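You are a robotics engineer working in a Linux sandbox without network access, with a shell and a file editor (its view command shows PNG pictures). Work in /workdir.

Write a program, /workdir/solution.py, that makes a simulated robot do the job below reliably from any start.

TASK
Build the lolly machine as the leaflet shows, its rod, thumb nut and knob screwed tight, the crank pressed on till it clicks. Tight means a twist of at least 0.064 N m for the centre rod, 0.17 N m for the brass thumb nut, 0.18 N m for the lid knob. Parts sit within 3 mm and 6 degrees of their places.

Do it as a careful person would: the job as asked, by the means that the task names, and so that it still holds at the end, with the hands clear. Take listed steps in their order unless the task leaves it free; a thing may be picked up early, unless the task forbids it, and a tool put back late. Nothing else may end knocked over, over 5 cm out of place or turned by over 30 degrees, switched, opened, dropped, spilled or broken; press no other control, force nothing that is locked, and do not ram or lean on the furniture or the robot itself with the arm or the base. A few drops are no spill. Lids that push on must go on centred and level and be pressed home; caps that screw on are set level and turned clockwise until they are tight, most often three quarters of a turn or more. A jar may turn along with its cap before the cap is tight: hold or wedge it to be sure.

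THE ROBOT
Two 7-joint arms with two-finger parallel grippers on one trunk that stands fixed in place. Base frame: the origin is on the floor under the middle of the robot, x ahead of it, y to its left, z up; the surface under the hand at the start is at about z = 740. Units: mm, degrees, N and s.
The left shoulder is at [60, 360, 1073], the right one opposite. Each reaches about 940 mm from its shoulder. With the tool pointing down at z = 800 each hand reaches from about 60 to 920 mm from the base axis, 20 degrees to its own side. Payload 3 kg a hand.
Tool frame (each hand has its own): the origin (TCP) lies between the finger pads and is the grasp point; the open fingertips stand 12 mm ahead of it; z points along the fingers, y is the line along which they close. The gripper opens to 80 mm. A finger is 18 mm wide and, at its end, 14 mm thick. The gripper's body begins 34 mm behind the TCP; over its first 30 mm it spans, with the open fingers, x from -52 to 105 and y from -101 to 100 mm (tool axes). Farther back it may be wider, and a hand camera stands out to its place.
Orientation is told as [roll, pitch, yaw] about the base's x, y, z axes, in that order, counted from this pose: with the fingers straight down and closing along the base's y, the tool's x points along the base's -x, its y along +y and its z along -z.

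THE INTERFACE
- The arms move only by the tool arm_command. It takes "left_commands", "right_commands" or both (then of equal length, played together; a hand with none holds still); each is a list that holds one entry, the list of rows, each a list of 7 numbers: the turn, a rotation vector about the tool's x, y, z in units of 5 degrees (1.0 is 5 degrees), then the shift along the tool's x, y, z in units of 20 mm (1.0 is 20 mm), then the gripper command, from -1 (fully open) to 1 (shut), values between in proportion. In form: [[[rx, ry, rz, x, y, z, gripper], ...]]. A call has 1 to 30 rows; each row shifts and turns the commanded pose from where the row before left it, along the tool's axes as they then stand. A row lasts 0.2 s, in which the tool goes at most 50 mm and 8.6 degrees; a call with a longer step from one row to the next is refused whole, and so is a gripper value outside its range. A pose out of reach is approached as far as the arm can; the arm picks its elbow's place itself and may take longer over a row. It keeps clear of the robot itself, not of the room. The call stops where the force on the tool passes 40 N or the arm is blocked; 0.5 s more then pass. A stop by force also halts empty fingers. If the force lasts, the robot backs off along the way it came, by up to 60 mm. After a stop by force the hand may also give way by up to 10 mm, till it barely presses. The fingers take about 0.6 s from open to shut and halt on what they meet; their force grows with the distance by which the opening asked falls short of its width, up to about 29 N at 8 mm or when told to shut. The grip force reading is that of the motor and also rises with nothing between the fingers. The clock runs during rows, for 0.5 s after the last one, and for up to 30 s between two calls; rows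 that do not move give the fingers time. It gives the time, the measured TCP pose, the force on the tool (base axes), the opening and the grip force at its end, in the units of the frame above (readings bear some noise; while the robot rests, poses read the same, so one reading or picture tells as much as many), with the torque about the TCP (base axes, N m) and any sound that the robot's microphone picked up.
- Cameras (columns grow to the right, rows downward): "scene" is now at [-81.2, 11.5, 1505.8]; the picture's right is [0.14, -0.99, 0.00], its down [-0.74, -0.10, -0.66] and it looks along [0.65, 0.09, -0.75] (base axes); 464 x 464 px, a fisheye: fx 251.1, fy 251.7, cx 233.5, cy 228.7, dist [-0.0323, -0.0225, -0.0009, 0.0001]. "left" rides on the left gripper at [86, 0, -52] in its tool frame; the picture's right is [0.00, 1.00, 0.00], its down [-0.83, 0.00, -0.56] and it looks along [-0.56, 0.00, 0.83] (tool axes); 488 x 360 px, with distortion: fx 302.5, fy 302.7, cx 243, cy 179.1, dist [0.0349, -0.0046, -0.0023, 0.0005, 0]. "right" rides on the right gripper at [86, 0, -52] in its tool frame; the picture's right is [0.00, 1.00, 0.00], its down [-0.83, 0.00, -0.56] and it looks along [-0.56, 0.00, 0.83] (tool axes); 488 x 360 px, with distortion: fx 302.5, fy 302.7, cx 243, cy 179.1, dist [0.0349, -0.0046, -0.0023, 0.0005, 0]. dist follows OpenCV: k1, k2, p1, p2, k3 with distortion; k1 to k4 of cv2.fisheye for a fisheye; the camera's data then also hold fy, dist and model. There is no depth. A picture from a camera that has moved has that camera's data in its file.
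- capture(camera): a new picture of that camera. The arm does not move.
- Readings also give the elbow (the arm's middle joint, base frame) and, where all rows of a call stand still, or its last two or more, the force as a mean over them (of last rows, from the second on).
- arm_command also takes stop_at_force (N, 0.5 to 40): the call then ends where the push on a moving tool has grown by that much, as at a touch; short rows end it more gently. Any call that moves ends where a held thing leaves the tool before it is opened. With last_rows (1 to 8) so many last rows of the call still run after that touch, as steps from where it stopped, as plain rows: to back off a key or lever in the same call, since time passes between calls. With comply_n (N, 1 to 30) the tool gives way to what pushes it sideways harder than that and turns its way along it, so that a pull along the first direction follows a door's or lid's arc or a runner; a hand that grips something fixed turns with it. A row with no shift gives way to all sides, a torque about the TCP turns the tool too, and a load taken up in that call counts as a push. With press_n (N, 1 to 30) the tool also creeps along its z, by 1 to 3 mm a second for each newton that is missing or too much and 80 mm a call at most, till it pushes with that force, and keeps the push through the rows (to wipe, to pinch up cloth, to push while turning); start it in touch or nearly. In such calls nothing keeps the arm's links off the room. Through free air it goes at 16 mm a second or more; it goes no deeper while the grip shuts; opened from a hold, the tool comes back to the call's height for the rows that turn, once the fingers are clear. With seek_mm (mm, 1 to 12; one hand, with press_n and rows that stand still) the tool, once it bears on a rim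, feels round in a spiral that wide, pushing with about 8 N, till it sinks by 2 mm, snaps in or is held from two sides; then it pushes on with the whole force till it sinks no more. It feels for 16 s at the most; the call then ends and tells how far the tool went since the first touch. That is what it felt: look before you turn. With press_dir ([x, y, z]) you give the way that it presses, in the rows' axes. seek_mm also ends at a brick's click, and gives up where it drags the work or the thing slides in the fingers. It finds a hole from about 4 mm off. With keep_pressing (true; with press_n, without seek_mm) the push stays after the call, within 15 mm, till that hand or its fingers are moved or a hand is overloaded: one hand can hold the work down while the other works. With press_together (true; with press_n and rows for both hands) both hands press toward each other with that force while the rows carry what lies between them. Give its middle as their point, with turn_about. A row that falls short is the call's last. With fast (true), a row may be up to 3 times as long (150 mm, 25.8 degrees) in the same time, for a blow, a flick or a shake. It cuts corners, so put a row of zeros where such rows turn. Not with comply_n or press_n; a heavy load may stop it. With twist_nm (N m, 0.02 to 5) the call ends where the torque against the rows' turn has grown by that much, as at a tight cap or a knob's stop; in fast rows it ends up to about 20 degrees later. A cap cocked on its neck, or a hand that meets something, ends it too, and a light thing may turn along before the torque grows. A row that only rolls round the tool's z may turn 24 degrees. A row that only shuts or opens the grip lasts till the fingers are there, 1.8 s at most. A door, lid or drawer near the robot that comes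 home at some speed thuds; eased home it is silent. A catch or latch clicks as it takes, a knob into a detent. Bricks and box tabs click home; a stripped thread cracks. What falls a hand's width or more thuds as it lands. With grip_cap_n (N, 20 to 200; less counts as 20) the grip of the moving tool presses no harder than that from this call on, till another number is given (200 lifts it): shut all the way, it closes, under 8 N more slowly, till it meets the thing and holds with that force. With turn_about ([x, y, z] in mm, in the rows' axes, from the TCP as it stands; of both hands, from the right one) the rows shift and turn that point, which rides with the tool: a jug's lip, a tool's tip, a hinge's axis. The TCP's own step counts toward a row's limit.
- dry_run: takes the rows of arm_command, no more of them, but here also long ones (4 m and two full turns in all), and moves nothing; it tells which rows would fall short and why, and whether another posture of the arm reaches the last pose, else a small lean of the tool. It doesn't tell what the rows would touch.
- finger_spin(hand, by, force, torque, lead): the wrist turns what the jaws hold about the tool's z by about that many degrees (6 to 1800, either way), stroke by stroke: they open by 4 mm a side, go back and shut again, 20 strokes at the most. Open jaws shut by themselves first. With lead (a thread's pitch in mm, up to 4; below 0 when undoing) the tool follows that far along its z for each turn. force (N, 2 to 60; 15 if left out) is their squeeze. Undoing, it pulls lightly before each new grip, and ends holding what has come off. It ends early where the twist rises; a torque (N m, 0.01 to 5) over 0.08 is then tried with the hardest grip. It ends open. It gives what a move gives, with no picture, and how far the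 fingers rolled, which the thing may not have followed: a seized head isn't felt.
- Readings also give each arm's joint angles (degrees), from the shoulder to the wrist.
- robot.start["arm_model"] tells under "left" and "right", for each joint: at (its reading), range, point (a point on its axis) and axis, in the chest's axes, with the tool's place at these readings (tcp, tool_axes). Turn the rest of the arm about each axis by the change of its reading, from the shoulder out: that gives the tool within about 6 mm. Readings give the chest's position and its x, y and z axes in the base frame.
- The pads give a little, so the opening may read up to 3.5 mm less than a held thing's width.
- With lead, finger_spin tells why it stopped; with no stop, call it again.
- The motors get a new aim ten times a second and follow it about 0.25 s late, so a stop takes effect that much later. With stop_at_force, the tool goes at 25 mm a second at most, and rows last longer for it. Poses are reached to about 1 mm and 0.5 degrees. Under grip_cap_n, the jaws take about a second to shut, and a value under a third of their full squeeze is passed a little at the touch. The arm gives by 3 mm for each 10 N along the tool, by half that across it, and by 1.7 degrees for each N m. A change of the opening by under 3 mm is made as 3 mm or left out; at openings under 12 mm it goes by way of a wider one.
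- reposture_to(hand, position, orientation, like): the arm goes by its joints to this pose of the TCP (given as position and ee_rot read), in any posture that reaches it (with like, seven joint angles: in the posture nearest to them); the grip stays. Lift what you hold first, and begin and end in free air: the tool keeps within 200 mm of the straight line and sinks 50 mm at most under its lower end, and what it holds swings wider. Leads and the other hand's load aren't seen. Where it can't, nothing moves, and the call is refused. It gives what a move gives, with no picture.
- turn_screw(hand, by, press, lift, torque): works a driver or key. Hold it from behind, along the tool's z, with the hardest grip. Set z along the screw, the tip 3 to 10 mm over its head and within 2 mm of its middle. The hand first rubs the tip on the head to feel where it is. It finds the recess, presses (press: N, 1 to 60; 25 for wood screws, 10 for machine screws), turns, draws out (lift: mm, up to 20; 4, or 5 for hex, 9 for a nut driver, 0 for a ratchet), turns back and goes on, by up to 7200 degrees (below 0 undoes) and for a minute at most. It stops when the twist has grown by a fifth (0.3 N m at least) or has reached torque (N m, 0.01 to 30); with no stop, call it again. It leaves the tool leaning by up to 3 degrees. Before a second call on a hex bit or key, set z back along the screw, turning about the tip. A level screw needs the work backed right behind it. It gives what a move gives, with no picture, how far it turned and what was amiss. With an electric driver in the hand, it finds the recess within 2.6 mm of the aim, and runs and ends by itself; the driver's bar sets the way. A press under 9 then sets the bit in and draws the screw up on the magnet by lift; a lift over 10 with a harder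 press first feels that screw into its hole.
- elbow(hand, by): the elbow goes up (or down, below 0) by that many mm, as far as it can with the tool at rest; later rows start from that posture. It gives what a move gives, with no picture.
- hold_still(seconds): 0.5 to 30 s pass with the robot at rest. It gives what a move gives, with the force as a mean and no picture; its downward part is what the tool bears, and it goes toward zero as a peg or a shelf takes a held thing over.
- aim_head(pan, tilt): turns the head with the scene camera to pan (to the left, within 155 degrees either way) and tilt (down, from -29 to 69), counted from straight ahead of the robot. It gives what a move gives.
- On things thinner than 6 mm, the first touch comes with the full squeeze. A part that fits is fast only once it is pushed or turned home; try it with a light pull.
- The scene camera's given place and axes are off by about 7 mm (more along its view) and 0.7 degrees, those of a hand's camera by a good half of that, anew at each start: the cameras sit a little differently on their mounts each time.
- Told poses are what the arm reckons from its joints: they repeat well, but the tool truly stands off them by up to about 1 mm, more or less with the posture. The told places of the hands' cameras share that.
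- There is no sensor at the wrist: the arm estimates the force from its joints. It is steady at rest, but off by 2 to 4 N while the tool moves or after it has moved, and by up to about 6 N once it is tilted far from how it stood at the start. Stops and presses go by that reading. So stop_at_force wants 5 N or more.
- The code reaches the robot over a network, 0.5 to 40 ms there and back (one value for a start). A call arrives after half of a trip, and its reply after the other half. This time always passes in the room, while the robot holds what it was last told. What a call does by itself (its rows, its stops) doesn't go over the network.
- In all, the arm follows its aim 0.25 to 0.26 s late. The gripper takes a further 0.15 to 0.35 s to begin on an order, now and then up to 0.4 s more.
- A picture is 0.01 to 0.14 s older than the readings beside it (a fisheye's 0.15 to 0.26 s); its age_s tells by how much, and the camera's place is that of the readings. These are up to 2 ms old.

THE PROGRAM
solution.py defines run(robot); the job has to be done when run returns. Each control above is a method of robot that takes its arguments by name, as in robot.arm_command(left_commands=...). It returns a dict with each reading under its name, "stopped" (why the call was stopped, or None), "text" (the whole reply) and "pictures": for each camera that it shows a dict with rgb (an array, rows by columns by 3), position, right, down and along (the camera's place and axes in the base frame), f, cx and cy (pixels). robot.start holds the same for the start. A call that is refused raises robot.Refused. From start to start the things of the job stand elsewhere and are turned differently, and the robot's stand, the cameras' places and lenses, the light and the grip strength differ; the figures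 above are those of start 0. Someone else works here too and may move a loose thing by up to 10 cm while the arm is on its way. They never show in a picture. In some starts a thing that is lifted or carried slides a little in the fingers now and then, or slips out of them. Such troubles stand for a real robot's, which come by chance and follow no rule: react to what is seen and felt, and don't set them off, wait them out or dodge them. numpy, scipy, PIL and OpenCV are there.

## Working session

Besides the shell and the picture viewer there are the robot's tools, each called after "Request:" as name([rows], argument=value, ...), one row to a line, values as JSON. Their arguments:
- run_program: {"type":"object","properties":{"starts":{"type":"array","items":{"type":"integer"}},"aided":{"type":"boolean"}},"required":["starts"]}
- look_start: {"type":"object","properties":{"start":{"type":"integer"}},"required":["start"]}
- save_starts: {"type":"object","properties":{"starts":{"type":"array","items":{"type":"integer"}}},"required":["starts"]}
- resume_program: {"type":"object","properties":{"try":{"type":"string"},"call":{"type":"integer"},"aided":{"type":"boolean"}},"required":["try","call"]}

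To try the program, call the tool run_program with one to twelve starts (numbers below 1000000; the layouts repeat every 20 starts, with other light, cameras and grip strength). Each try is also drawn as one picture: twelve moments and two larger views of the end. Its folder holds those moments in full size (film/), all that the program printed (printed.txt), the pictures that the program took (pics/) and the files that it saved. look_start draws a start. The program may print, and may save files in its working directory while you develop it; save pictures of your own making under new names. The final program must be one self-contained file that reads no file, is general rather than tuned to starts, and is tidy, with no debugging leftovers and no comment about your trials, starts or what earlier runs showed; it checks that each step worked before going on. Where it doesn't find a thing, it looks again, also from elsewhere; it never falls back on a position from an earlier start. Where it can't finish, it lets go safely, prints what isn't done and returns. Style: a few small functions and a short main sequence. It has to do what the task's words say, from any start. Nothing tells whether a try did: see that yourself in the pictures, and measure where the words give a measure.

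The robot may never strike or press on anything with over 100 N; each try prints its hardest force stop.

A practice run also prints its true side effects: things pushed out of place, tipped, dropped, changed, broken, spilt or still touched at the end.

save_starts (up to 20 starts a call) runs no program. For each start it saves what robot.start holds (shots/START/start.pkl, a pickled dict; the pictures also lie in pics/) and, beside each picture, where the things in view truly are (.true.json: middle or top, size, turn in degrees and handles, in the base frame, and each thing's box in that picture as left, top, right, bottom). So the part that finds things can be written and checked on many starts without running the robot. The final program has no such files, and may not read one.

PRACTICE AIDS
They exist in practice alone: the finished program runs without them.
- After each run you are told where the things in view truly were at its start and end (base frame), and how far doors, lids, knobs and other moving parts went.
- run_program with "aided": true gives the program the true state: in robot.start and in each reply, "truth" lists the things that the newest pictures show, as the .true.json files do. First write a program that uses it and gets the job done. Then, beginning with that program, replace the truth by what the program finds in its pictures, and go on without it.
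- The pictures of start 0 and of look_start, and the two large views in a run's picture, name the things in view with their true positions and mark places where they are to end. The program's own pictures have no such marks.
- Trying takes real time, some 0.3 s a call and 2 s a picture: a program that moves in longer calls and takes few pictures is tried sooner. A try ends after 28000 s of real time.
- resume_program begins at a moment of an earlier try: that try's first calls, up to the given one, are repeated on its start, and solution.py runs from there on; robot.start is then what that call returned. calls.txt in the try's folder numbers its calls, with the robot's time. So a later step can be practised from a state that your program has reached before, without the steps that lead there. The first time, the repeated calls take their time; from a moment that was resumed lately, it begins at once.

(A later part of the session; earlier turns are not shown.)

```bash
cd /workdir && cat src/g_bench.py src/i_find.py; cat dev/h.py ev lr
```

```text
# ---------------------------------------------------------------- the bench

def prisms(name, pose):
    """The room that a thing takes, as upright prisms: (pose of the top, half sizes, rounding)."""
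    if name in BOXES:
        return [(pose @ shift(x, y, top), (a, b), 0) for x, y, a, b, top in BOXES[name]]
    points, middle = carry(pose, SHAPES[name].points), carry(pose, SHAPES[name].middle)[:2]
    return [(shift(*middle, points[:, 2].max()), (0, 0), np.linalg.norm(points[:, :2] - middle, axis=1).max())]


def gap_to(spheres, obstacles):
    """The least gap of each set of spheres to the prisms."""
    gap = np.full(len(spheres), 999.0)
    for pose, half, rounding in obstacles:
        local = carry(inv(pose), spheres[..., :3])
        aside = np.maximum(np.linalg.norm(np.maximum(abs(local[..., :2]) - half, 0), axis=-1) - rounding, 0)
        gap = np.minimum(gap, (np.hypot(aside, np.maximum(local[..., 2], 0)) - spheres[..., 3]).min(1))
    return gap


def gap_between(spheres, others):
    """The least gap of each set of spheres to one other set."""
    distance = np.linalg.norm(spheres[:, :, None, :3] - others[:, :3], axis=-1)
    return (distance - spheres[:, :, None, 3] - others[:, 3]).min((1, 2))


class Bench:
    """What is known of the things on the table, and the two hands that work among them."""

    def __init__(self, robot):
        self.hands = [Hand(robot, side) for side in ('left', 'right')]
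        self.places, self.built, self.failed_grips, self.area = {}, [], [], None
        self.loose = {'crank', *THREADS}

    def other(self, hand):
        return self.hands[hand is self.hands[0]]

    def machine(self):
        body = self.places['body']
        return {'body': body, **{name: body @ SEATS[name] for name in self.built}}

    def things(self, ignore=()):
        things = {**self.places, **(self.machine() if 'body' in self.places else {})}
        return {name: pose for name, pose in things.items() if name not in ignore}

    def shapes(self, ignore=()):
        return [(SHAPES[name], pose) for name, pose in self.things(ignore).items()]

    def obstacles(self, ignore=()):
        shoulders = [(shift(*hand.pivots[0]), (0, 0), 110) for hand in self.hands if 'shoulders' not in ignore]
        return shoulders + [prism for name, pose in self.things(ignore).items() for prism in prisms(name, pose)]

    def rate(self, hand, poses, opening, ignore=(), beside=None):
        """How much room, in mm or degrees, the arm has at each tool pose and on its way down to it."""
        poses = np.array(poses)
        joints, slack = hand.postures(poses)
        spheres = hand.spheres(joints, opening)
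        apart = gap_between(spheres, self.other(hand).rest_bulk) - 70 if beside is None else gap_between(spheres, beside)
        return np.min([slack, hand.postures(shift(z=130) @ poses, joints)[1], 12 + abs(joints[:, 5]), apart,
                       gap_to(spheres, self.obstacles(ignore))], 0)

    def way(self, hand, goal):
        """A hand's route to a goal at the lowest height that clears everything; None if none does."""
        options, other = [(4, None)], self.other(hand).bulk()
        for height in np.arange(max(min(hand.pose[2, 3], goal[2, 3]), TABLE + 140), TABLE + 520, 30):
            route = hand.route(goal, height)
            if route:
                spheres = hand.spheres(route[1], hand.width, hand.load_spheres())
                apart = gap_between(spheres, other)
                apart = apart.min() + max(26 - max(min(apart[[0, -1]]), 10), 0)
                options.append((min(gap_to(spheres, self.obstacles()).min(), apart, 25), route))
                if options[-1][0] == 25:
                    break
        if options[-1][0] < 25: debug('tight travel', hand.side, None, None, max(option[0] for option in options))
        return max(options, key=lambda option: option[0])[1]

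    def lowered(self, hand, poses, joints, goal):
        """A route that rises only where something is in the way: a load is carried low, where a fall does little harm."""
        spheres = hand.spheres(joints, hand.width, hand.load_spheres())
        obstacles = [*self.obstacles(['shoulders']), (shift(z=TABLE + 5), (2000, 2000), 0)]
        heights = poses[:, 2, 3] - sum(5 * (gap_to(spheres - (0, 0, drop, 0), obstacles) > 25) for drop in range(5, 500, 5))
        heights[[0, -1]] = np.maximum(heights[[0, -1]], (hand.pose[2, 3], goal[2, 3]))
        apart = abs(np.arange(len(poses)) - np.arange(len(poses))[:, None])
        heights = (heights - 60 * np.maximum(apart - 1, 0)).max(1)
        return [shift(z=height - pose[2, 3]) @ pose for height, pose in zip(heights, poses)]

    def travel(self, hand, goal, opening=None):
        """Takes a hand to a pose; the jaws move on the way down."""
        route = self.way(hand, goal)
        if route is None:
            raise Trouble(f'the {hand.side} hand finds no clear way')
        if hand.load:
            hand.reach(*self.lowered(hand, *route, goal), speed=80 if hand.load == 'body' else 180)
        else:
            hand.reach(*route[0])
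        hand.opening = hand.opening if opening is None else opening
        hand.reach(goal, speed=140)

    def park(self, hand):
        """Takes a hand out of the way, and there brings its elbow back up if that has drifted."""
        if np.linalg.norm(hand.pose - hand.rest) > 20:
            self.travel(hand, hand.rest)
        if hand.drifted():
            debug('drift', hand.side, None, None, hand.joints)
            with contextlib.suppress(Trouble):
                hand.call('reposture_to', hand=hand.side, position=hand.rest[:3, 3].tolist(),
                          orientation=[0, 0, float(yaw_of(hand.rest @ DOWN))], like=hand.rest_joints.tolist())
            debug('drift', hand.side, None, None, hand.joints)

    def make_way(self, hand):
        """Readies an empty hand for work, with the other one parked unless that holds something."""
        if not self.other(hand).load:
            self.park(self.other(hand))
            if hand.drifted():
                self.park(hand)

    def look_at(self, point, distance, yaws=range(0, 360, 30), tilt=0):
        """A picture of a point, from as near to the given distance as a free hand has room for."""
        options = []
        for hand, extra, lean in itertools.product([hand for hand in self.hands if not hand.load], (0, 40, 80, 160), (0, 25)):
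            back = shift(*-carry(hand.mount, (0, 0, distance + extra)))
            poses = [tool(*point, yaw, max(tilt - lean, -40)) @ back for yaw in yaws]
            beside = self.other(hand).bulk() if self.other(hand).load else None
            for pose, room in zip(poses, self.rate(hand, poses, 80, beside=beside)):
                way = np.linalg.norm(as_six(inv(hand.pose) @ pose))
                options.append((min(room, 22) - extra / 20 - lean / 4 - way / 200, hand, pose))
        for _, hand, pose in sorted([option for option in options if option[0] > -10], key=lambda option: -option[0]):
            self.make_way(hand)
            if self.way(hand, pose):
                self.travel(hand, pose, 80)
                return hand.look()
        raise Trouble('no camera can be brought to look there')

    def free(self, name, poses):
        """The gap to the other things at each of a thing's poses on the table; below 0 outside the area in use."""
        corners = carry(poses[0], SHAPES[name].hull)[:, :2]
        corners = corners[np.pad(ConvexHull(corners).vertices, (0, 1), 'wrap')]
        along = np.r_[0, np.cumsum(np.linalg.norm(np.diff(corners, axis=0), axis=1))]
        rim = [(*(np.interp(mark, along, column) for column in corners.T), TABLE) for mark in np.arange(0, along[-1], 10)]
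        spheres = moved_spheres(poses @ inv(poses[0]), np.pad(rim, ((0, 0), (0, 1))))
        outside = (spheres[..., :2] @ self.area[:, :2].T + self.area[:, 2]).max((1, 2))
        return np.where(outside > 5, -1, gap_to(spheres, self.obstacles([name])))


# ---------------------------------------------------------------- finding things

def survey(bench, hand):
    """Pictures of the hand's half of the table."""
    bench.park(bench.other(hand))
    views = []
    for x, y in (400, 400), (400, 130), (620, 130), (720, 265), (620, 400):
        bench.travel(hand, tool(x, y * hand.outward, TABLE + 340, tilt=15 * (x < 700)), 80)
        views.append(hand.look())
    return views


def shift_mount(hand, views, change):
    hand.mount = hand.mount @ change
    for view in views:
        view.camera = view.camera @ change


def centre_camera(hand, views):
    """Finds roughly where a camera truly sits, from where it sees the finger pads."""
    trials, told = grid(span(10, 0.8), span(10, 0.8), span(18, 2)), inv(hand.mount)
    match = share([view.seen_from(np.eye(4)).edge_match(pad_edges(hand.width), told, trials @ told) for view in views])
    shift_mount(hand, views, inv(trials[match.argmax()]))


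def calibrate(bench, views):
    """Fits both cameras' mounts and the places of the bold parts to all the survey pictures at once."""
    names = [name for name in bench.places if COLOURS[name] not in (GREY, WOOD) and name not in SLOTS or name == 'plate']
    parts = [(h, n, view) for h, hand in enumerate(bench.hands) for view in views[hand] for n, name in enumerate(names)
             if view.inside(view.project(bench.places[name][:3, 3]), 10)]
    pads = [(h, view.seen_from(hand.mount), pad_edges(hand.width)) for h, hand in enumerate(bench.hands) for view in views[hand]]

    def place(values, n):
        x, y, yaw = values[18 + 3 * n:21 + 3 * n]
        return bench.places[names[n]] @ shift(x, y) @ turn(z=yaw)

    def scene(values):
        undo, places = [inv(nudge(six)) for six in values[:12].reshape(2, 6)], [place(values, n) for n in range(len(names))]
        return [(view, SHAPES[names[n]], undo[h] @ inv(view.camera) @ shift(*values[12 + 3 * h:15 + 3 * h]) @ places[n])
                for h, n, view in parts] + [(view, wire, undo[h] @ inv(view.camera)) for h, view, wire in pads]

    values, _ = adjust(scene, [2, 2, 2, 0.4, 0.4, 0.4] * 2 + [0.3] * 6 + [3, 3, 1] * len(names), (6, 4, 3, 2, 2))
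    debug('calibrated', '', None, None, values[:18])
    bench.places.update({name: place(values, n) for n, name in enumerate(names)})
    for hand, six in zip(bench.hands, values[:12].reshape(2, 6)):
        shift_mount(hand, views[hand], nudge(six))


def note(bench, name, pose):
    """Records where a thing is; what stands in the holder goes with it."""
    if name == 'holder':
        for part, slot in SLOTS.items():
            if 'holder' not in bench.places or in_holder(bench, part):
                bench.places[part] = pose @ slot
    if name in REVERSIBLE and pose[2, 2] < 0:
        pose = pose @ shift(z=2 * SHAPES[name].middle[2]) @ turn(y=180)
    bench.places[name] = pose


def in_holder(bench, name):
    return name in SLOTS and name in bench.places and np.allclose(bench.places[name], bench.places['holder'] @ SLOTS[name], atol=5)


def views_around(bench, name, point):
    """Close pictures of a point where a thing should be, from as many of three sides as can be reached."""
    views = []
    for side, tilt in (-105, -15), (0, 0), (105, -15):
        with contextlib.suppress(Trouble):
            views.append(bench.look_at(point, min(130 + 2 * SHAPES[name].radius, 340), span(30, 15) + side, tilt))
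    if not views:
        raise Trouble(f'no camera gets near the {name}')
    return views


def make_sure(bench, name, point, leans):
    """Looks for a thing from close by and notes how it lies; tells whether it is there."""
    views = views_around(bench, name, point)
    in_sight = [view.behind(*others_than(bench, name)) for view in views]
    fits = [*fit_resting(in_sight, name, point, leans)]
    score, pose = locate(bench, views, name, leans[:4])
    if score > 0.55:
        point = centre(name, pose)
        fits += fit_resting(in_sight, name, point, leans)
    if len(leans) > 1 and max(edges for _, edges in fits) < 0.62:
        fits += fit_propped(in_sight, name, point)
    pose, edges = max(fits, key=lambda entry: entry[1])
    colour = colour_match(colour_maps(bench, views, name), name, pose[None])[0]
    for view in views: debug('closer', name, view, [(name, pose)], edges, colour, pose[2, :3], centre(name, pose))
    found = edges + max(colour, 0.4) / 3 > (0.42 if name == 'globe' else 0.58)
    if found:
        note(bench, name, pose)
    return found


def search(bench, name, near, leans):
    """Finds a thing on the table, looking first near a point and then all over."""
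    points, mistaken = np.array([(x, y) for x in (380, 560, 740) for y in (-420, -140, 140, 420)]), []
    for point in [near, *points[np.hypot(*(points - near[:2]).T).argsort()]]:
        with contextlib.suppress(Trouble):
            view = bench.look_at((*point[:2], TABLE), 380, tilt=20).behind(*mistaken[1:])
            score, pose = locate(bench, [view], name, leans[:4])
            debug('search', name, view, [(name, pose)] * (pose is not None), score)
            if score > 0.55:
                if make_sure(bench, name, centre(name, pose), leans):
                    return
                mistaken.append((SHAPES[name], pose))
    raise Trouble(f'the {name} is nowhere to be seen')


def search_holder(bench, name):
    """Finds the holder again and tells whether a part stands in it."""
    search(bench, 'holder', bench.places['holder'][:3, 3], [upright('holder')])
    slot = bench.places['holder'] @ SLOTS[name]
    views = [view.behind(*others_than(bench, name)) for view in views_around(bench, name, centre(name, slot))]
    pose, edges = refit(views, SHAPES[name], slot, (2, 2, 0.5, 2, 2, 2), slot, grid(span(4, 1), span(4, 1)))
    for view in views: debug('slot', name, view, [(name, pose)], as_six(inv(slot) @ pose), edges)
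    if edges > 0.36:
        bench.places[name] = slot
    return edges > 0.36


def find_things(bench):
    views = {hand: survey(bench, hand) for hand in bench.hands[::-1]}
    for hand in views:
        centre_camera(hand, views[hand])
    doubts = {}
    for names in (('leaflet', 'body', 'rotor', 'guard', 'seat', 'plate', 'knob'),
                  ('holder', 'bowl', 'lid', 'globe', 'dish', 'chute', 'crank', 'nut')):
        for name in names:
            score, pose = locate(bench, sum(views.values(), []), name, [upright(name)])
            debug('found', name, None, [(name, pose)], score)
            if score > 0.55:
                note(bench, name, pose)
            if score < 1:
                doubts[name] = centre(name, pose) if score else np.array([560, 0, TABLE])
        calibrate(bench, views)
    for name, near in doubts.items():
        search(bench, name, near, [upright(name)])
    corners = np.concatenate([carry(pose, shape.hull)[:, :2] for shape, pose in bench.shapes()])
    bench.area = ConvexHull(corners).equations


# ---------------------------------------------------------------- planning

import pickle,time,os,glob
np.set_printoptions(suppress=True,precision=2,linewidth=200)
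NAMES={'lolly machine body':'body','catch dish':'dish','chute plate':'chute','coin mechanism':'coin','crank handle':'crank','centre rod':'rod','feed bowl':'bowl','portion rotor':'rotor','rotor guard':'guard','globe seat':'seat','clear globe':'globe','globe top plate':'plate','brass thumb nut':'nut','domed lid':'lid','lid knob':'knob','timber parts holder':'holder','lolly machine leaflet':'leaflet'}
DEV=dict(n=0,calls=0,clock=0,truth={},log=open('log.txt','a',buffering=1))
def fmt(v): return str(round(float(v),2)) if isinstance(v,(float,np.floating)) else str(v)
def say(*a): print('[%d %.0fs]'%(DEV['calls'],DEV['clock']),*map(fmt,a),file=DEV['log'])
def debug(what,name,view,items,*info):
    tag=''
    if view is not None:
        DEV['n']+=1; tag='d%03d'%DEV['n']; os.makedirs('dbg',exist_ok=True)
        pickle.dump(dict(pic=dict(rgb=view.rgb,f=view.focal[0],fy=view.focal[1],cx=view.centre[0],cy=view.centre[1],dist=view.dist),camera=view.camera,items=items,what=what,
            blockers=[('finger' if s is FINGER else ([k for k in SHAPES if SHAPES[k] is s]+['body'])[0],p) for s,p in view.blockers],truth=dict(DEV['truth'])),open('dbg/'+tag+'.pkl','wb'))
    say(what,name,tag,*info)
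    if what=='TROUBLE':
        DEV['spy'].capture(camera='scene'); DEV['troubles']=DEV.get('troubles',0)+1
        for n in SHAPES:
            if ' '+n in name and n in DEV['truth']: t=DEV['truth'][n]; say('NOW',n,t['centre'],t['yaw'],t['tilt'],'@',t['call'])
        if DEV['troubles']>6: raise Stuck('dev limit')
class Spy:
    def __init__(s,robot): s.r=robot; s.start=robot.start; s.Refused=robot.Refused
    def __getattr__(s,k):
        def f(**a):
            rep=getattr(s.r,k)(**a); DEV['calls']+=1; DEV['clock']=rep.get('clock',DEV['clock'])
            for t in rep.get('truth') or []: DEV['truth'][NAMES.get(t['name'])]={**t,'call':DEV['calls']}
            extra=[l for l in rep['text'].split('\n') if not l.startswith(('left_','right_','chest','head','clock','left joints','right joints','stops so far'))]
            if extra and k!='capture': say('   >',k,' | '.join(extra).replace('the force on the tool changed by as much as was asked; the commanded pose now lies on the row\'s line, as far along as the tool got','TOUCH'))
            return rep
        return f
def true_pose(t):
    n=NAMES[t['name']]; c=t['centre']; b=shift(*c)@turn(z=t['yaw'])
    if n=='body': return on_table(*c[:2],t['yaw'])@shift(0,27)
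    if n=='chute': return shift(*c[:2],751.7)@turn(z=t['yaw'])@turn(x=16)@shift(0,9,-14)
    if n=='coin': return shift(*c[:2],770.5)@turn(z=t['yaw'])@turn(x=t['tilt']-90)@shift(0,10,-23)
    if n=='crank': return b@turn(x=14)@shift(0,11,0)
    if n=='rod': return shift(*c[:2],746)
    return on_table(*c[:2],t['yaw'])
def tell(bench,*names):
    for n in names:
        t=DEV['truth'].get(n)
        if t: say('TRUTH',n,carry(inv(bench.places['body']),t['centre']),'yaw',wrap(t['yaw']-yaw_of(bench.places['body'])),'tilt',t['tilt'],np.array(t['foot_top_z'])-740,'@',t['call'])
def begin(robot,state=None):
    robot=DEV['spy']=Spy(robot)
    if state:
        S=pickle.load(open(glob.glob('/workdir/runs/'+state.replace('#',os.getcwd().split('start')[-1]))[0],'rb')); robot.start={**S['start'],**{k:v for k,v in robot.start.items() if k not in('pictures','arm_model')}}; DEV['start']=S['start']
        bench=Bench(robot); bench.__dict__.update(S['bench']); DEV['calls']=S['calls']
        for h,d in zip(bench.hands,S['hands']): h.__dict__.update(d)
        return bench
    DEV['start']=robot.start; bench=Bench(robot)
    find_things(bench); save(bench,'survey')
    k=int(os.getcwd().split('start')[-1])%20
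    for n,t in pickle.load(open('/workdir/tmp/layouts.pkl','rb'))[k].items():
        e=as_six(inv(true_pose(t))@bench.places[n])
        if np.linalg.norm(e[:3])>2.5 or n in KEYED and abs(e[5])>3: say('SURVEY OFF',n,e)
    return bench
def save(bench,tag):
    bench.hands[0].call('hold_still',seconds=0.5)
    pickle.dump(dict(start=DEV['start'],bench={k:v for k,v in bench.__dict__.items() if k!='hands'},calls=DEV['calls'],hands=[{k:h.__dict__[k] for k in('mount','opening','load','held','origin')} for h in bench.hands]),open(tag+'.pkl','wb'))
    say('SAVED',tag)
def snap(hand,what='snap',items=()):
    debug(what,'',hand.look(),list(items))

#!/bin/bash
# events of all starts of a run
for d in /workdir/runs/$1*; do echo "== $(basename $d)"; grep -E "TROUBLE|NOW|FAILED|DONE|not ready|heard: crack|out of reach|Error|passe|blocked${2:+|$2}" $d/log.txt | sed -e 's/ *\[0. 0. 0.\]//' -e 's/ @ [0-9]*$//' -e 's/\.0\b//g' -e 's/  */ /g' -e 's/^\[\([0-9]*\) [0-9]*s\]/\1/' | awk '{k=$0; sub(/^[0-9]+ /,"",k); if (prev ~ /DROP/ && k ~ /slipped/) {prev=k; next}; prev=k; if (!(k in seen)) print; seen[k]=1}' | cut -c1-${3:-150}; done
#!/bin/bash
# lr run from to [width]: log lines of a call range
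awk -v a=$2 -v b=$3 '{n=substr($1,2)+0; if ($1 ~ /^\[[0-9]+$/) c=n; if (c>=a && c<=b) print}' $(ls -d /workdir/runs/$1* | tail -1)/log.txt | grep -v -e SAVED -e ' found ' | cut -c1-${4:-150}
```

```bash
cd /workdir && ./lr 042_start134 85 200 170 | head -70; cat show.py | head -40
```

```text
[86 143s] set down body  [ 0.97  1.18  0.18  0.14 -0.3  -0.2 ] [ 1.6 -2.8 -0.7]
[92 150s] machine  d009 [ 0.37  0.51 -0.32] 0.68
[92 150s] RESULT ok body
[93 151s] TRUTH body [  0.49 -26.67  58.  ] yaw 0.32 tilt 0 [  0. 117.] @ 93
[93 151s] plan dish  right 17.46 22.02 0
[97 157s] measure dish d010 [1.15 0.26 0.   0.   0.   0.  ] 0.62 0.62
[101 161s] measure dish d011 [-0.03 -0.06 -0.01  0.    0.    0.  ] 0.58 0.51
[107 167s] gripped dish  39.8 42 [ 1.4 -1.5 -1.9]
[109 168s] load dish d012 [-1.55 -0.08  0.79 -0.13  0.14 -0.05] 0.41 0.65 39.8 SLID
[114 175s] load dish d013 [ 0.01 -0.    0.04 -0.09 -0.24 -0.  ] 0.64 0.63 39.8 
[114 175s] machine  d014 [ 0.18  0.25 -0.08] 0.68
[117 179s] fed dish  [-0.06  0.26 20.21] [ 1.7 -0.3 -0.8] 0
[120 180s] load dish d015 [-0.   -0.11 -0.    0.07 -0.17  0.01] 0.63 0.65 39.8 
[120 180s] machine  d016 [-0.17  0.5   0.03] 0.43
[129 188s]    > arm_command stopped in row 5 (right hand): TOUCH
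[129 188s] fed dish  [0.89 0.15 6.5 ] [ 0.9 -0.1  0.5] 0
[132 190s] load dish d017 [-0.02  0.07  0.22 -0.17 -1.85 -0.  ] 0.48 0.61 39.8 
[132 190s] machine  d018 [ 0.06  0.18 -0.14] 0.46
[140 196s]    > arm_command stopped in row 3 (right hand): TOUCH
[140 196s] fed dish  [-0.5  -0.61  6.73] [-0.2 -0.1  0.6] 0
[146 201s]    > arm_command stopped in row 4 (right hand): TOUCH
[146 201s] fed dish  [0.2  0.38 6.63] [ 2.3 -1.4 -0.1] 1
[150 205s]    > arm_command stopped in row 5 (right hand): TOUCH
[150 205s] fed dish  [ 0.56 -0.53  5.83] [ 1.8 -0.2 -0.4] 2
[154 208s]    > arm_command stopped in row 4 (right hand): TOUCH
[154 208s] fed dish  [1.06 1.39 6.33] [ 1.5 -0.4 -0.9] 3
[160 213s]    > arm_command stopped in row 4 (right hand): TOUCH
[160 213s] fed dish  [-1.02 -0.45  6.33] [ 1.6 -0.6  0.6] 4
[166 218s]    > arm_command stopped in row 5 (right hand): TOUCH
[166 218s] fed dish  [ 0.81 -1.12  5.43] [ 1.5  0.3 -0.5] 5
[169 220s] load dish d019 [ 0.01 -0.03  0.45 -0.1  -6.55 -0.05] 0.22 0.49 39.8 SLID
[169 220s] machine  d020 [-0.29  0.07  0.1 ] 0.47
[173 226s] machine  d021 [ 0.63 -1.54  0.25] 0.65
[173 226s] load dish d022 [-0.14 -0.02  0.09  0.12 -0.28  0.01] 0.47 0.47 39.8 
[173 226s] load dish d023 [-0.14 -0.02  0.09  0.12 -0.28  0.01] 0.47 0.47 39.8 
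[182 233s]    > arm_command stopped in row 3 (right hand): TOUCH
[182 233s] fed dish  [-0.25  1.56  7.18] [ 0.8 -1.1 -1.8] 6
[188 238s]    > arm_command stopped in row 5 (right hand): the force on the tool passed its limit at 40 N (the readings are from after the stop); the commanded pose is no
[188 238s] fed dish  [-0.59 -0.64  3.88] [ 2.5 -0.5  0.3] 7
[194 243s]    > arm_command stopped in row 3 (right hand): TOUCH
[194 243s] fed dish  [1.79 0.54 6.97] [ 2.8 -0.8  0.2] 8
[200 248s]    > arm_command stopped in row 4 (right hand): TOUCH
[200 248s] fed dish  [-1.1  -0.26  6.57] [ 0.2 -5.1  1.7] 9
# usage: show.py run cols scale d001 d002:z ...   (:z = zoom on items, :r = raw)
from dimfit import *
def dbg(run,tag):
    d=pickle.load(open(glob.glob('/workdir/runs/%s*/dbg/d%03d.pkl'%(run,int(tag)))[0],'rb'))
    return View(d['pic'],d['camera'],[(FINGER if n=='finger' else SHAPES[n],p) for n,p in d['blockers']]),d
if __name__=='__main__':
    ims=[]; sc=float(sys.argv[3])
    for a in sys.argv[4:]:
        t,_,m=a.partition(':'); run=sys.argv[1]
        if '/' in t: run,t=t.split('/')
        v,d=dbg(run,t); items=[(SHAPES[n],p) for n,p in d['items'] or [] if n in SHAPES]
        if m=='r' or not items: im=cv2.resize((255*(v.rgb[::-1,::-1,::-1]/255.)**.7).astype(np.uint8),None,fx=sc,fy=sc,interpolation=cv2.INTER_CUBIC)
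        else: im=overlay(v,items,size=int(400*sc)) if m=='z' else overlay(v,items,sc,999)
        cv2.putText(im,a+' '+d['what'],(3,im.shape[0]-5),0,0.45,(0,255,255),1); ims.append(im)
    montage(ims,int(sys.argv[2]),'/workdir/tmp/m.png')
```

```bash
cd /workdir && grep -h -E "fed dish" runs/03[8-9]*/log.txt runs/04*/log.txt -H | awk -F: '{print $1}' | uniq -c; grep -h -E "load dish" runs/038*/log.txt | cut -c1-150
```

```text
      3 runs/038_start102/log.txt
      2 runs/038_start111/log.txt
      2 runs/038_start112/log.txt
      2 runs/038_start113/log.txt
      2 runs/038_start114/log.txt
      2 runs/038_start115/log.txt
      3 runs/038_start116/log.txt
      2 runs/038_start117/log.txt
      2 runs/038_start118/log.txt
      2 runs/038_start119/log.txt
      3 runs/039_start123/log.txt
      4 runs/039_start125/log.txt
     10 runs/042_start128/log.txt
      2 runs/042_start129/log.txt
      2 runs/042_start130/log.txt
      2 runs/042_start131/log.txt
      2 runs/042_start132/log.txt
      2 runs/042_start133/log.txt
     34 runs/042_start134/log.txt
     10 runs/042_start135/log.txt
      2 runs/042_start137/log.txt
      2 runs/042_start141/log.txt
[91 120s] load dish d008 [-0.   -0.35  0.04 -0.12 -0.55 -0.02] 0.55 0.69 39.9 
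[97 130s] load dish d009 [-0.01 -0.03  0.01  0.05 -0.19  0.  ] 0.6 0.7 39.9 
[102 137s] load dish d011 [-0.    0.08  0.01 -0.17 -0.18  0.01] 0.68 0.69 39.9 
[150 204s] load dish d021 [ 0.22  0.14  0.06  0.36 -0.3  -0.02] 0.52 0.66 40.1 
[156 212s] load dish d022 [-0.01 -0.02  0.07 -0.26 -0.41 -0.01] 0.59 0.73 40.1 
[91 146s] load dish d008 [ 0.22 -0.29  0.09  0.08 -0.44 -0.03] 0.51 0.68 40.3 
[97 154s] load dish d009 [-0.01 -0.06  0.09  0.15 -0.39  0.01] 0.54 0.67 40.3 
[105 156s] load dish d011 [ 0.13 -0.42  0.09 -0.06  0.07  0.04] 0.5 0.61 39.8 
[111 163s] load dish d012 [-0.01  0.01  0.18  0.11 -0.29  0.  ] 0.56 0.64 39.8 
[105 163s] load dish d011 [ 0.21  0.23  0.13 -0.06 -0.05  0.04] 0.54 0.67 39.5 
[111 172s] load dish d012 [-0.   -0.05  0.11 -0.04 -0.06  0.  ] 0.58 0.64 39.5 
[108 170s] load dish d011 [ 0.16 -0.21  0.05  0.08 -0.34 -0.01] 0.5 0.62 40.0 
[114 179s] load dish d012 [-0.01 -0.06  0.1  -0.19 -0.4   0.01] 0.6 0.7 40.0 
[69 94s] load dish d004 [-0.01 -0.54  0.05  0.1   0.11 -0.02] 0.58 0.63 39.8 
[75 101s] load dish d005 [-0.01 -0.04  0.04 -0.06 -0.    0.  ] 0.68 0.73 39.8 
[103 130s] load dish d011 [ 0.29 -0.4   0.09  0.19 -0.41  0.  ] 0.48 0.64 40.0 
[109 138s] load dish d012 [-0.01 -0.06  0.12 -0.17 -0.42  0.  ] 0.58 0.68 40.0 
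[121 146s] load dish d014 [-0.01 -0.03  0.03 -0.11  0.03 -0.  ] 0.62 0.69 40.0 
[81 108s] load dish d007 [ 0.12  0.09  0.09 -0.06  0.05  0.01] 0.65 0.66 39.8 
[87 117s] load dish d008 [-0.01  0.03  0.01 -0.01  0.05  0.01] 0.65 0.66 39.8 
[150 188s] load dish d022 [ 0.18 -0.06  0.14 -0.02  0.15 -0.01] 0.55 0.67 39.9 
[156 197s] load dish d023 [-0.01 -0.04  0.12  0.18  0.01  0.  ] 0.58 0.73 39.9 
[90 149s] load dish d008 [ 0.17  0.24  0.09 -0.27  0.16  0.  ] 0.56 0.65 40.0 
[96 159s] load dish d009 [-0.01  0.02  0.09  0.16 -0.01  0.  ] 0.7 0.75 40.0 
```

```bash
cd /workdir && python3 show.py 042_start134 3 1 11:z 12:z 13:z 17:z 21 23:z; ./lr 042_start128 1 200 150 | grep -E "dish|machine" | head -30;  ./lr 042_start135 1 220 150 | grep -E "dish|machine" | head -30
```

```text
[93 130s] machine  d009 [0.58 0.01 0.44] 0.69
[94 131s] plan dish  right 18.11 21.36 0
[98 138s] measure dish d010 [ 0.63 -1.76 -0.01  0.    0.    0.  ] 0.6 0.61
[102 142s] measure dish d011 [ 0.08 -0.12 -0.    0.    0.    0.  ] 0.54 0.48
[107 146s] gripped dish  40.0 42 [-0.4  1.1  1. ]
[109 147s] load dish d012 [-0.35 -0.26 -0.06  0.44  0.12  0.02] 0.53 0.54 40.0 
[114 154s] load dish d013 [-0.   -0.03 -0.11  0.15  0.2   0.01] 0.56 0.55 40.0 
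[114 154s] machine  d014 [ 0.71 -0.21 -0.05] 0.76
[118 158s] fed dish  [ 0.1   0.11 19.86] [0.3 0.5 0.7] 0
[121 160s] load dish d015 [-0.01  0.13 -0.03 -0.37 -0.44 -0.  ] 0.61 0.62 40.0 
[121 160s] machine  d016 [-0.53  0.1   0.43] 0.42
[128 166s] fed dish  [-0.24  1.08  5.83] [-0.6  0.3  1. ] 0
[131 167s] load dish d017 [-0.01  0.03  0.4  -0.07 -1.3  -0.  ] 0.39 0.58 40.0 
[131 167s] machine  d018 [-0.45  0.26  0.49] 0.39
[140 174s] fed dish  [ 0.08 -0.62  5.23] [-0.1 -0.3  1.3] 0
[146 179s] fed dish  [-0.58  0.51  5.83] [0.5 0.3 0.7] 1
[151 183s] fed dish  [-0.2  -0.97  4.53] [0.1 0.1 1.3] 2
[157 188s] fed dish  [0.53 0.98 5.83] [-0.9 -0.2  1.5] 3
[163 193s] fed dish  [-0.61 -0.4   5.03] [-0.7  0.4  0.6] 4
[169 198s] fed dish  [ 0.36 -1.27  3.93] [0.2 0.6 0.9] 5
[172 199s] load dish d019 [-0.66 -0.06  0.14  0.61 -5.71  0.1 ] 0.24 0.52 40.0 SLID
[172 199s] machine  d020 [ 0.02 -0.36 -0.03] 0.42
[176 205s] machine  d021 [ 1.1   0.37 -0.45] 0.56
[176 205s] load dish d022 [ 0.11  0.02 -0.05 -0.07 -0.16  0.07] 0.47 0.48 40.0 
[176 205s] load dish d023 [ 0.11  0.02 -0.05 -0.07 -0.16  0.07] 0.47 0.48 40.0 
[185 212s] fed dish  [-0.69  1.52  6.37] [-0.4  0.6  1.5] 6
[188 215s] fed dish  [-0.33 -1.32  0.47] [-0.2  1.6  1.2] 7
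[196 226s] machine  d024 [ 0.63  0.28 -0.55] 0.63
[196 226s] inspect dish d025 [-0.17 -0.14  0.35  0.32  0.02 -0.  ] 0.58
[196 226s] RESULT ok dish
[51 72s] machine  d001 [ 0.23  0.76 -0.12] 0.71
[52 73s] plan dish  left 13.43 28.18 0
[58 84s] measure dish d002 [-1.23 -0.63  0.    0.    0.    0.  ] 0.59 0.6
[62 88s] measure dish d003 [-0.03 -0.02  0.03  0.    0.    0.  ] 0.59 0.56
[68 94s] gripped dish  40.0 42 [-1.2 -1.3 -0.2]
[70 95s] load dish d004 [-1.19 -0.06  0.65  0.03  0.01  0.12] 0.42 0.67 40.0 SLID
[75 101s] load dish d005 [-0.01 -0.01  0.03  0.07 -0.14  0.01] 0.58 0.58 40.0 
[75 101s] machine  d006 [-0.23 -0.68  0.15] 0.69
[79 105s] fed dish  [ 0.37  0.06 20.52] [-2.  -0.3 -1.8] 0
[82 107s] load dish d007 [-0.01 -0.01 -0.06  0.08  0.26  0.  ] 0.69 0.72 40.0 
[82 107s] machine  d008 [-0.09  0.37  0.18] 0.36
[87 111s] fed dish  [-0.02 -0.06  6.76] [-1.6 -0.7 -1.2] 0
[90 113s] load dish d009 [-0.01  0.    0.07 -0.01 -0.48  0.  ] 0.7 0.73 40.0 
[90 113s] machine  d010 [-0.2   0.39  0.46] 0.41
[93 116s] fed dish  [-0.29 -0.07  6.84] [-1.2  0.4  0.4] 0
[99 120s] fed dish  [0.19 0.04 6.33] [-1.4 -0.7 -1. ] 1
[105 126s] fed dish  [-0.03 -1.14  5.94] [-2.3 -0.9 -1.6] 2
[111 131s] fed dish  [0.17 1.02 6.34] [-1.4 -0.9 -0.5] 3
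[114 133s] fed dish  [-0.69 -0.92  6.24] [-1.5 -1.3 -0.7] 4
[118 137s] fed dish  [ 1.66 -0.4   6.64] [-1.9 -1.2 -1.2] 5
[121 138s] load dish d011 [-0.02 -0.17  0.47 -0.14 -2.15  0.01] 0.45 0.63 40.0 
[121 138s] machine  d012 [0.15 0.15 0.18] 0.43
[125 145s] machine  d013 [ 0.61 -0.21 -1.04] 0.53
[125 145s] load dish d014 [ 0.    0.1  -0.15 -0.43 -0.9   0.01] 0.42 0.44 40.0 
[125 145s] load dish d015 [ 0.    0.1  -0.15 -0.43 -0.9   0.01] 0.42 0.44 40.0 
[134 152s] fed dish  [0.09 1.14 7.16] [-2.1  0.   0.1] 6
[139 157s] fed dish  [-0.55 -1.51  1.16] [-0.3 -1.9  1. ] 7
[147 168s] machine  d016 [ 0.19 -1.29 -0.9 ] 0.59
[147 168s] inspect dish d017 [ 0.03  0.79  1.01  0.2  -0.07 -0.  ] 0.58
[147 168s] RESULT ok dish
```

View /workdir/tmp/m.png

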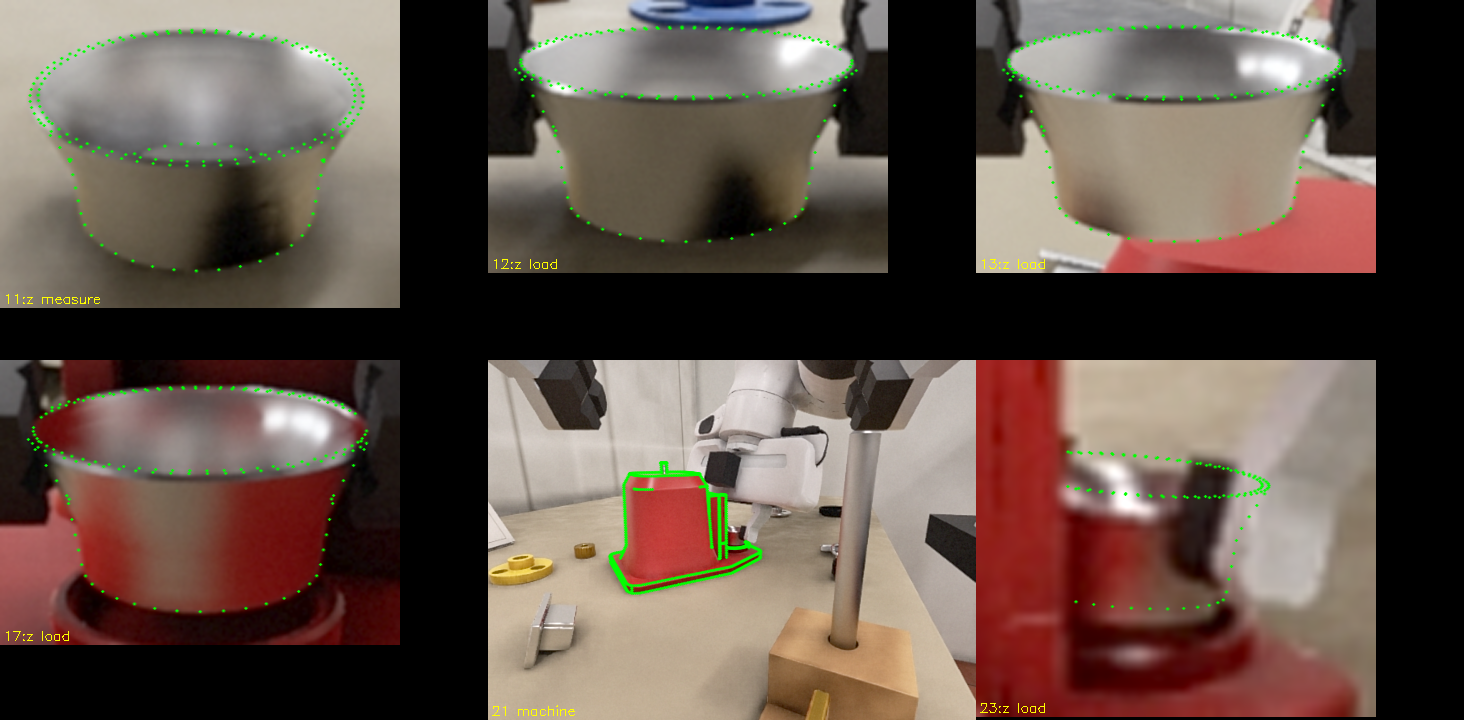

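```bash
cd /workdir && cat off.py; cat src/d_view.py
```

```text
import glob,pickle,time,sys,types
exec(''.join(open(f).read() for f in sorted(glob.glob('/workdir/src/[a-y]_*.py'))))
np.set_printoptions(suppress=True,linewidth=200,precision=1)
from tools import montage
import dimfit as _d
true_pose,survey_data,NAMES=_d.true_pose,_d.survey,_d.NAMES
LAY=pickle.load(open('/workdir/tmp/layouts.pkl','rb'))
def debug(*a): pass
def mkbench(k):
    r=types.SimpleNamespace(start=pickle.load(open('/workdir/shots/%d/start.pkl'%k,'rb')))
    b=Bench(r); b.places={n:true_pose(t) for n,t in LAY[k].items()}; return b
def state(run,tag):
    S=pickle.load(open(glob.glob('/workdir/runs/%s*/%s.pkl'%(run,tag))[0],'rb')); b=Bench(types.SimpleNamespace(start=S['start'])); b.__dict__.update(S['bench'])
    for h,d in zip(b.hands,S['hands']): h.__dict__.update(d); put(h,tool(330, 600 * h.outward, TABLE + 300, 20 * h.outward))
    return b
def put(h,p): h.pose=p; h.joints=h.postures([p])[0][0]
def dv(run,n):
    d=pickle.load(open(glob.glob('/workdir/runs/%s*/dbg/d%03d.pkl'%(run,n))[0],'rb'))
    d['view']=View(d['pic'],d['camera'],[(FINGER,p) for s,p in d['blockers'] if s=='finger']); return d
import re,os
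def entries(pat,what):
    for f in sorted(glob.glob('/workdir/runs/%s*/log.txt'%pat)):
        run=f.split('/')[-2]
        for l in open(f):
            m=re.match(r'\[(\d+) \d+s\] (%s) (\w*) d(\d+)'%what,l)
            if m: yield run,m.group(2),m.group(3),int(m.group(4)),l
def draw(v,name,pose,zoom=4):
    im=cv2.resize(v.rgb[...,::-1],None,fx=zoom,fy=zoom,interpolation=cv2.INTER_CUBIC)
    px=v.edge_points(SHAPES[name],inv(v.camera)@pose)[1]
    for p in px: cv2.circle(im,tuple(((p+.5)*zoom).astype(int)),1,(0,255,0),-1)
    c=((v.project(centre(name,pose)))*zoom).astype(int); r=int(SHAPES[name].radius*302/np.linalg.norm(v.camera[:3,3]-centre(name,pose))*zoom*1.1)
    return cv2.resize(cv2.getRectSubPix(im,(2*r,2*r),tuple(c.astype(float))),(260,260),interpolation=cv2.INTER_AREA)
# ---------------------------------------------------------------- pictures and edge fitting

class View:
    """A hand-camera picture with the camera's pose and the triangles that may hide things in it."""

    def __init__(self, picture, camera, blockers=()):
        self.rgb = picture['rgb']
        self.image = cv2.GaussianBlur(self.rgb.astype(np.float32), (0, 0), 0.6)
        self.focal = np.array([picture['f'], picture['fy']])
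        self.centre = np.array([picture['cx'], picture['cy']])
        self.dist = np.array(picture['dist'], float)
        self.camera, self.blockers = camera, list(blockers)
        self.size = np.array(self.rgb.shape[1::-1])

    def seen_from(self, camera):
        """The same picture in another frame, with nothing in the way."""
        twin = copy.copy(self)
        twin.camera, twin.blockers = camera, []
        return twin

    def behind(self, *blockers):
        """The same picture with more (shape, pose) things in the way."""
        twin = copy.copy(self)
        twin.blockers = [*self.blockers, *blockers]
        return twin

    def lens(self, local):
        """Pixels of points that are given in the camera's frame."""
        x, y = np.moveaxis(np.clip(local[..., :2] / np.maximum(local[..., 2:], 1e-3), -1.5, 1.5), -1, 0)
        k1, k2, p1, p2, k3 = self.dist
        rr = x * x + y * y
        scale = 1 + rr * (k1 + rr * (k2 + rr * k3))
        return np.stack([x * scale + 2 * p1 * x * y + p2 * (rr + 2 * x * x),
                         y * scale + p1 * (rr + 2 * y * y) + 2 * p2 * x * y], -1) * self.focal + self.centre

    def project(self, points):
        return self.lens(carry(inv(self.camera), points))

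    def inside(self, pixels, margin=3):
        return ((pixels > margin) & (pixels < self.size - 1 - margin)).all(-1)

    def sample(self, image, pixels):
        return cv2.remap(image, pixels.astype(np.float32), None, cv2.INTER_LINEAR, borderMode=cv2.BORDER_REPLICATE)

    def colours(self):
        """Each pixel's colour class, judged against the table's own colour."""
        red, green, blue = np.moveaxis(np.log(cv2.GaussianBlur(self.image, (0, 0), 1.0) + 8), -1, 0)
        tones = np.stack([red - green, blue - green, (red + green + blue) / 3])
        tan = (abs(tones[0] - 0.14) < 0.17) & (abs(tones[1] + 0.22) < 0.1)
        red, blue, light = tones - np.median(tones[:, tan | ~tan.any()], 1)[:, None, None]
        return np.select([red > 0.5, blue > 0.45, blue < -0.4, light < -0.75, red - blue > 0.22, blue - red > 0.13],
                         [RED, BLUE, YELLOW, BLACK, WOOD, GREY]).astype(np.uint8)

    def colours_without(self, things, low=True):
        """The colour classes on the table top, with the blockers and the given (shape, pose) things blanked out."""
        top = cv2.morphologyEx((self.colours == BARE).astype(np.uint8), cv2.MORPH_OPEN, np.ones((25, 25)))
        if top.any():
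            cv2.fillConvexPoly(top, cv2.convexHull(cv2.findNonZero(top)), 1)
        colours = np.pad(np.where(top | (not low), self.colours, UNSEEN)[1:-1, 1:-1], 1, constant_values=UNSEEN)
        for shape, pose in [*self.blockers, *things]:
            local = carry(inv(self.camera) @ pose, np.r_[shape.hull, shape.points])
            if (local[:, 2] > 20).any():
                hull = cv2.convexHull(self.lens(local[local[:, 2] > 20]).astype(np.int32))
                cv2.fillConvexPoly(colours, hull, UNSEEN)
                cv2.polylines(colours, [hull], True, UNSEEN, 12 if shape is FINGER else 5)
        return colours

    def edge_points(self, shape, pose, blockers=(), most=1000):
        """The visible edge points of a shape, with their pixels and normals; all poses are in the camera's frame."""
        points, tangents, lifted = shape.outline(pose)
        pixels = self.lens(carry(pose, points))
        seen = np.flatnonzero(self.inside(pixels))
        seen = seen[~hidden(carry(pose, lifted[seen]), [*blockers, (shape, pose)])]
        if shape.dark:  # its edges show only against something else
            seen = seen[~hidden(3 * carry(pose, lifted[seen]), [(shape, pose)])]
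        seen = seen[::len(seen) // most + 1]
        run = self.lens(carry(pose, points[seen] + 0.1 * tangents[seen])) - pixels[seen]
        return points[seen], pixels[seen], unit(run[:, ::-1] * (1, -1))

    def edge_match(self, shape, pose, trials, blur=2.0):
        """How well the edges match at each trial pose, of many that look much like `pose`; all in the base frame."""
        to_camera = inv(self.camera)
        points, _, normals = self.edge_points(shape, to_camera @ pose, [(s, to_camera @ p) for s, p in self.blockers], 200)
        if not len(points):
            return np.zeros((len(trials), 0))
        local = to_camera @ trials
        pixels = self.lens((points @ local[:, :3, :3].transpose(0, 2, 1) + local[:, None, :3, 3]).astype(np.float32))
        step = np.linalg.norm(self.sample(self.image, pixels + blur * normals)
                              - self.sample(self.image, pixels - blur * normals), axis=2)
        return step / (step + 30) * self.inside(pixels, 0)

    def contrast(self, pixels, normals, reach):
        """The strength of the picture's edges at half-pixel steps along each normal."""
        steps = np.arange(-2 * reach - 2, 2 * reach + 3) / 2
        line = pixels[:, None] + steps[:, None] * normals[:, None]
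        aside = (normals[:, ::-1] * (1, -1))[:, None]
        profile = sum(self.sample(self.image, line + k * aside) for k in (-1.2, 0, 1.2)) / 3
        return np.linalg.norm(profile[:, 2:] - profile[:, :-2], axis=2), steps[1:-1]

    def nearest_edges(self, pixels, normals, reach):
        """For each point the offset along its normal to the likeliest edge, and a weight from 0 to 1."""
        if not len(pixels):
            return np.zeros(0), np.zeros(0)
        strength, steps = self.contrast(pixels, normals, reach)
        before, here, after = strength[:, :-2], strength[:, 1:-1], strength[:, 2:]
        weight = np.where((here >= before) & (here > after), here ** 2 / (here ** 2 + 7.0 ** 2), 0)
        best = (weight * here ** 0.3 * np.exp(-(steps[1:-1] / reach) ** 2)).argmax(1)
        before, here, after, weight = (v[np.arange(len(best)), best] for v in (before, here, after, weight))
        fraction = np.clip((before - after) / np.minimum(2 * (before - 2 * here + after), -1e-6), -0.5, 0.5)
        return steps[1:-1][best] + fraction / 2, weight


def adjust(scene, spread, reaches=(5, 3, 2, 2)):
    """Least-squares fit of model edges to pictures.

    scene(parameters) lists (view, shape, pose in the camera's frame); spread is each parameter's prior spread
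    about 0. Returns the parameters and, for each entry, how well each of its edge points lies on an edge.
    """
    spread = np.asarray(spread, float)
    values = np.zeros(len(spread))
    for reach in reaches:
        entries = scene(values)
        poses = np.array([[pose for _, _, pose in scene(values + 0.01 * e)] for e in np.eye(len(values))])
        parts = []
        for k, (view, shape, pose) in enumerate(entries):
            blockers = [(s, inv(view.camera) @ p) for s, p in view.blockers]
            blockers += [(s, p) for v, s, p in entries if v is view and p is not pose]
            points, pixels, normals = view.edge_points(shape, pose, blockers)
            local = carry(pose, points)
            gain = np.stack([((view.lens(local + 0.01 * e) - pixels) * normals).sum(1) for e in np.eye(3)], 1)
            lever = gain[:, :, None] * np.c_[points, np.ones(len(points))][:, None]
            slopes = lever.reshape(-1, 12) @ (poses[:, k] - pose)[:, :3].reshape(-1, 12).T * 1e4
            parts.append((*view.nearest_edges(pixels, normals, reach), slopes))
        offset, weight, slopes = map(np.concatenate, zip(*parts))
        step = np.zeros(len(values))
        for width in np.geomspace(reach / 2, reach / 4, 6):
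            weighted = slopes.T * weight / (1 + ((slopes @ step - offset) / width) ** 2) ** 2
            step = np.linalg.solve(weighted @ slopes + np.diag(spread ** -2), weighted @ offset - values / spread ** 2)
        values = values + step
    return values, [w * (abs(s @ step - o) < 0.8) for o, w, s in parts]


def share(hits):
    """The share of edge points that lie on edges, over several pictures."""
    hits = np.concatenate(hits, -1)
    return hits.sum(-1) / (hits.shape[-1] + 10)


def fit(views, shape, pose, spread, reaches=(5, 3, 2, 2), about=None):
    """Refines a shape's pose; spread holds the freedom of three shifts and three turns in the frame `about`."""
    about = pose if about is None else about
    free = np.flatnonzero(spread)

    def moved(values):
        six = np.zeros(6)
        six[free] = values
        return about @ nudge(six) @ inv(about) @ pose

    values, hits = adjust(lambda v: [(view, shape, inv(view.camera) @ moved(v)) for view in views],
                          np.asarray(spread)[free], reaches)
    return moved(values), share(hits)


def refit(views, shape, pose, spread, about, nudges):
    """Fits a shape where it should be; and, in case that it has moved, farther afield and after the likeliest nudge."""
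    trials = about @ nudges @ inv(about) @ pose
    rough = trials[share([view.edge_match(shape, pose, trials) for view in views]).argmax()]
    fits = [fit(views, shape, start, spread, reaches, about)
            for start, reaches in ((pose, (3, 2, 2)), (pose, (8, 5, 3, 2, 2)), (rough, (5, 3, 2, 2)))]
    return fits[np.argmax([edges - doubt for (_, edges), doubt in zip(fits, (0, 0.02, 0.08))])]
```

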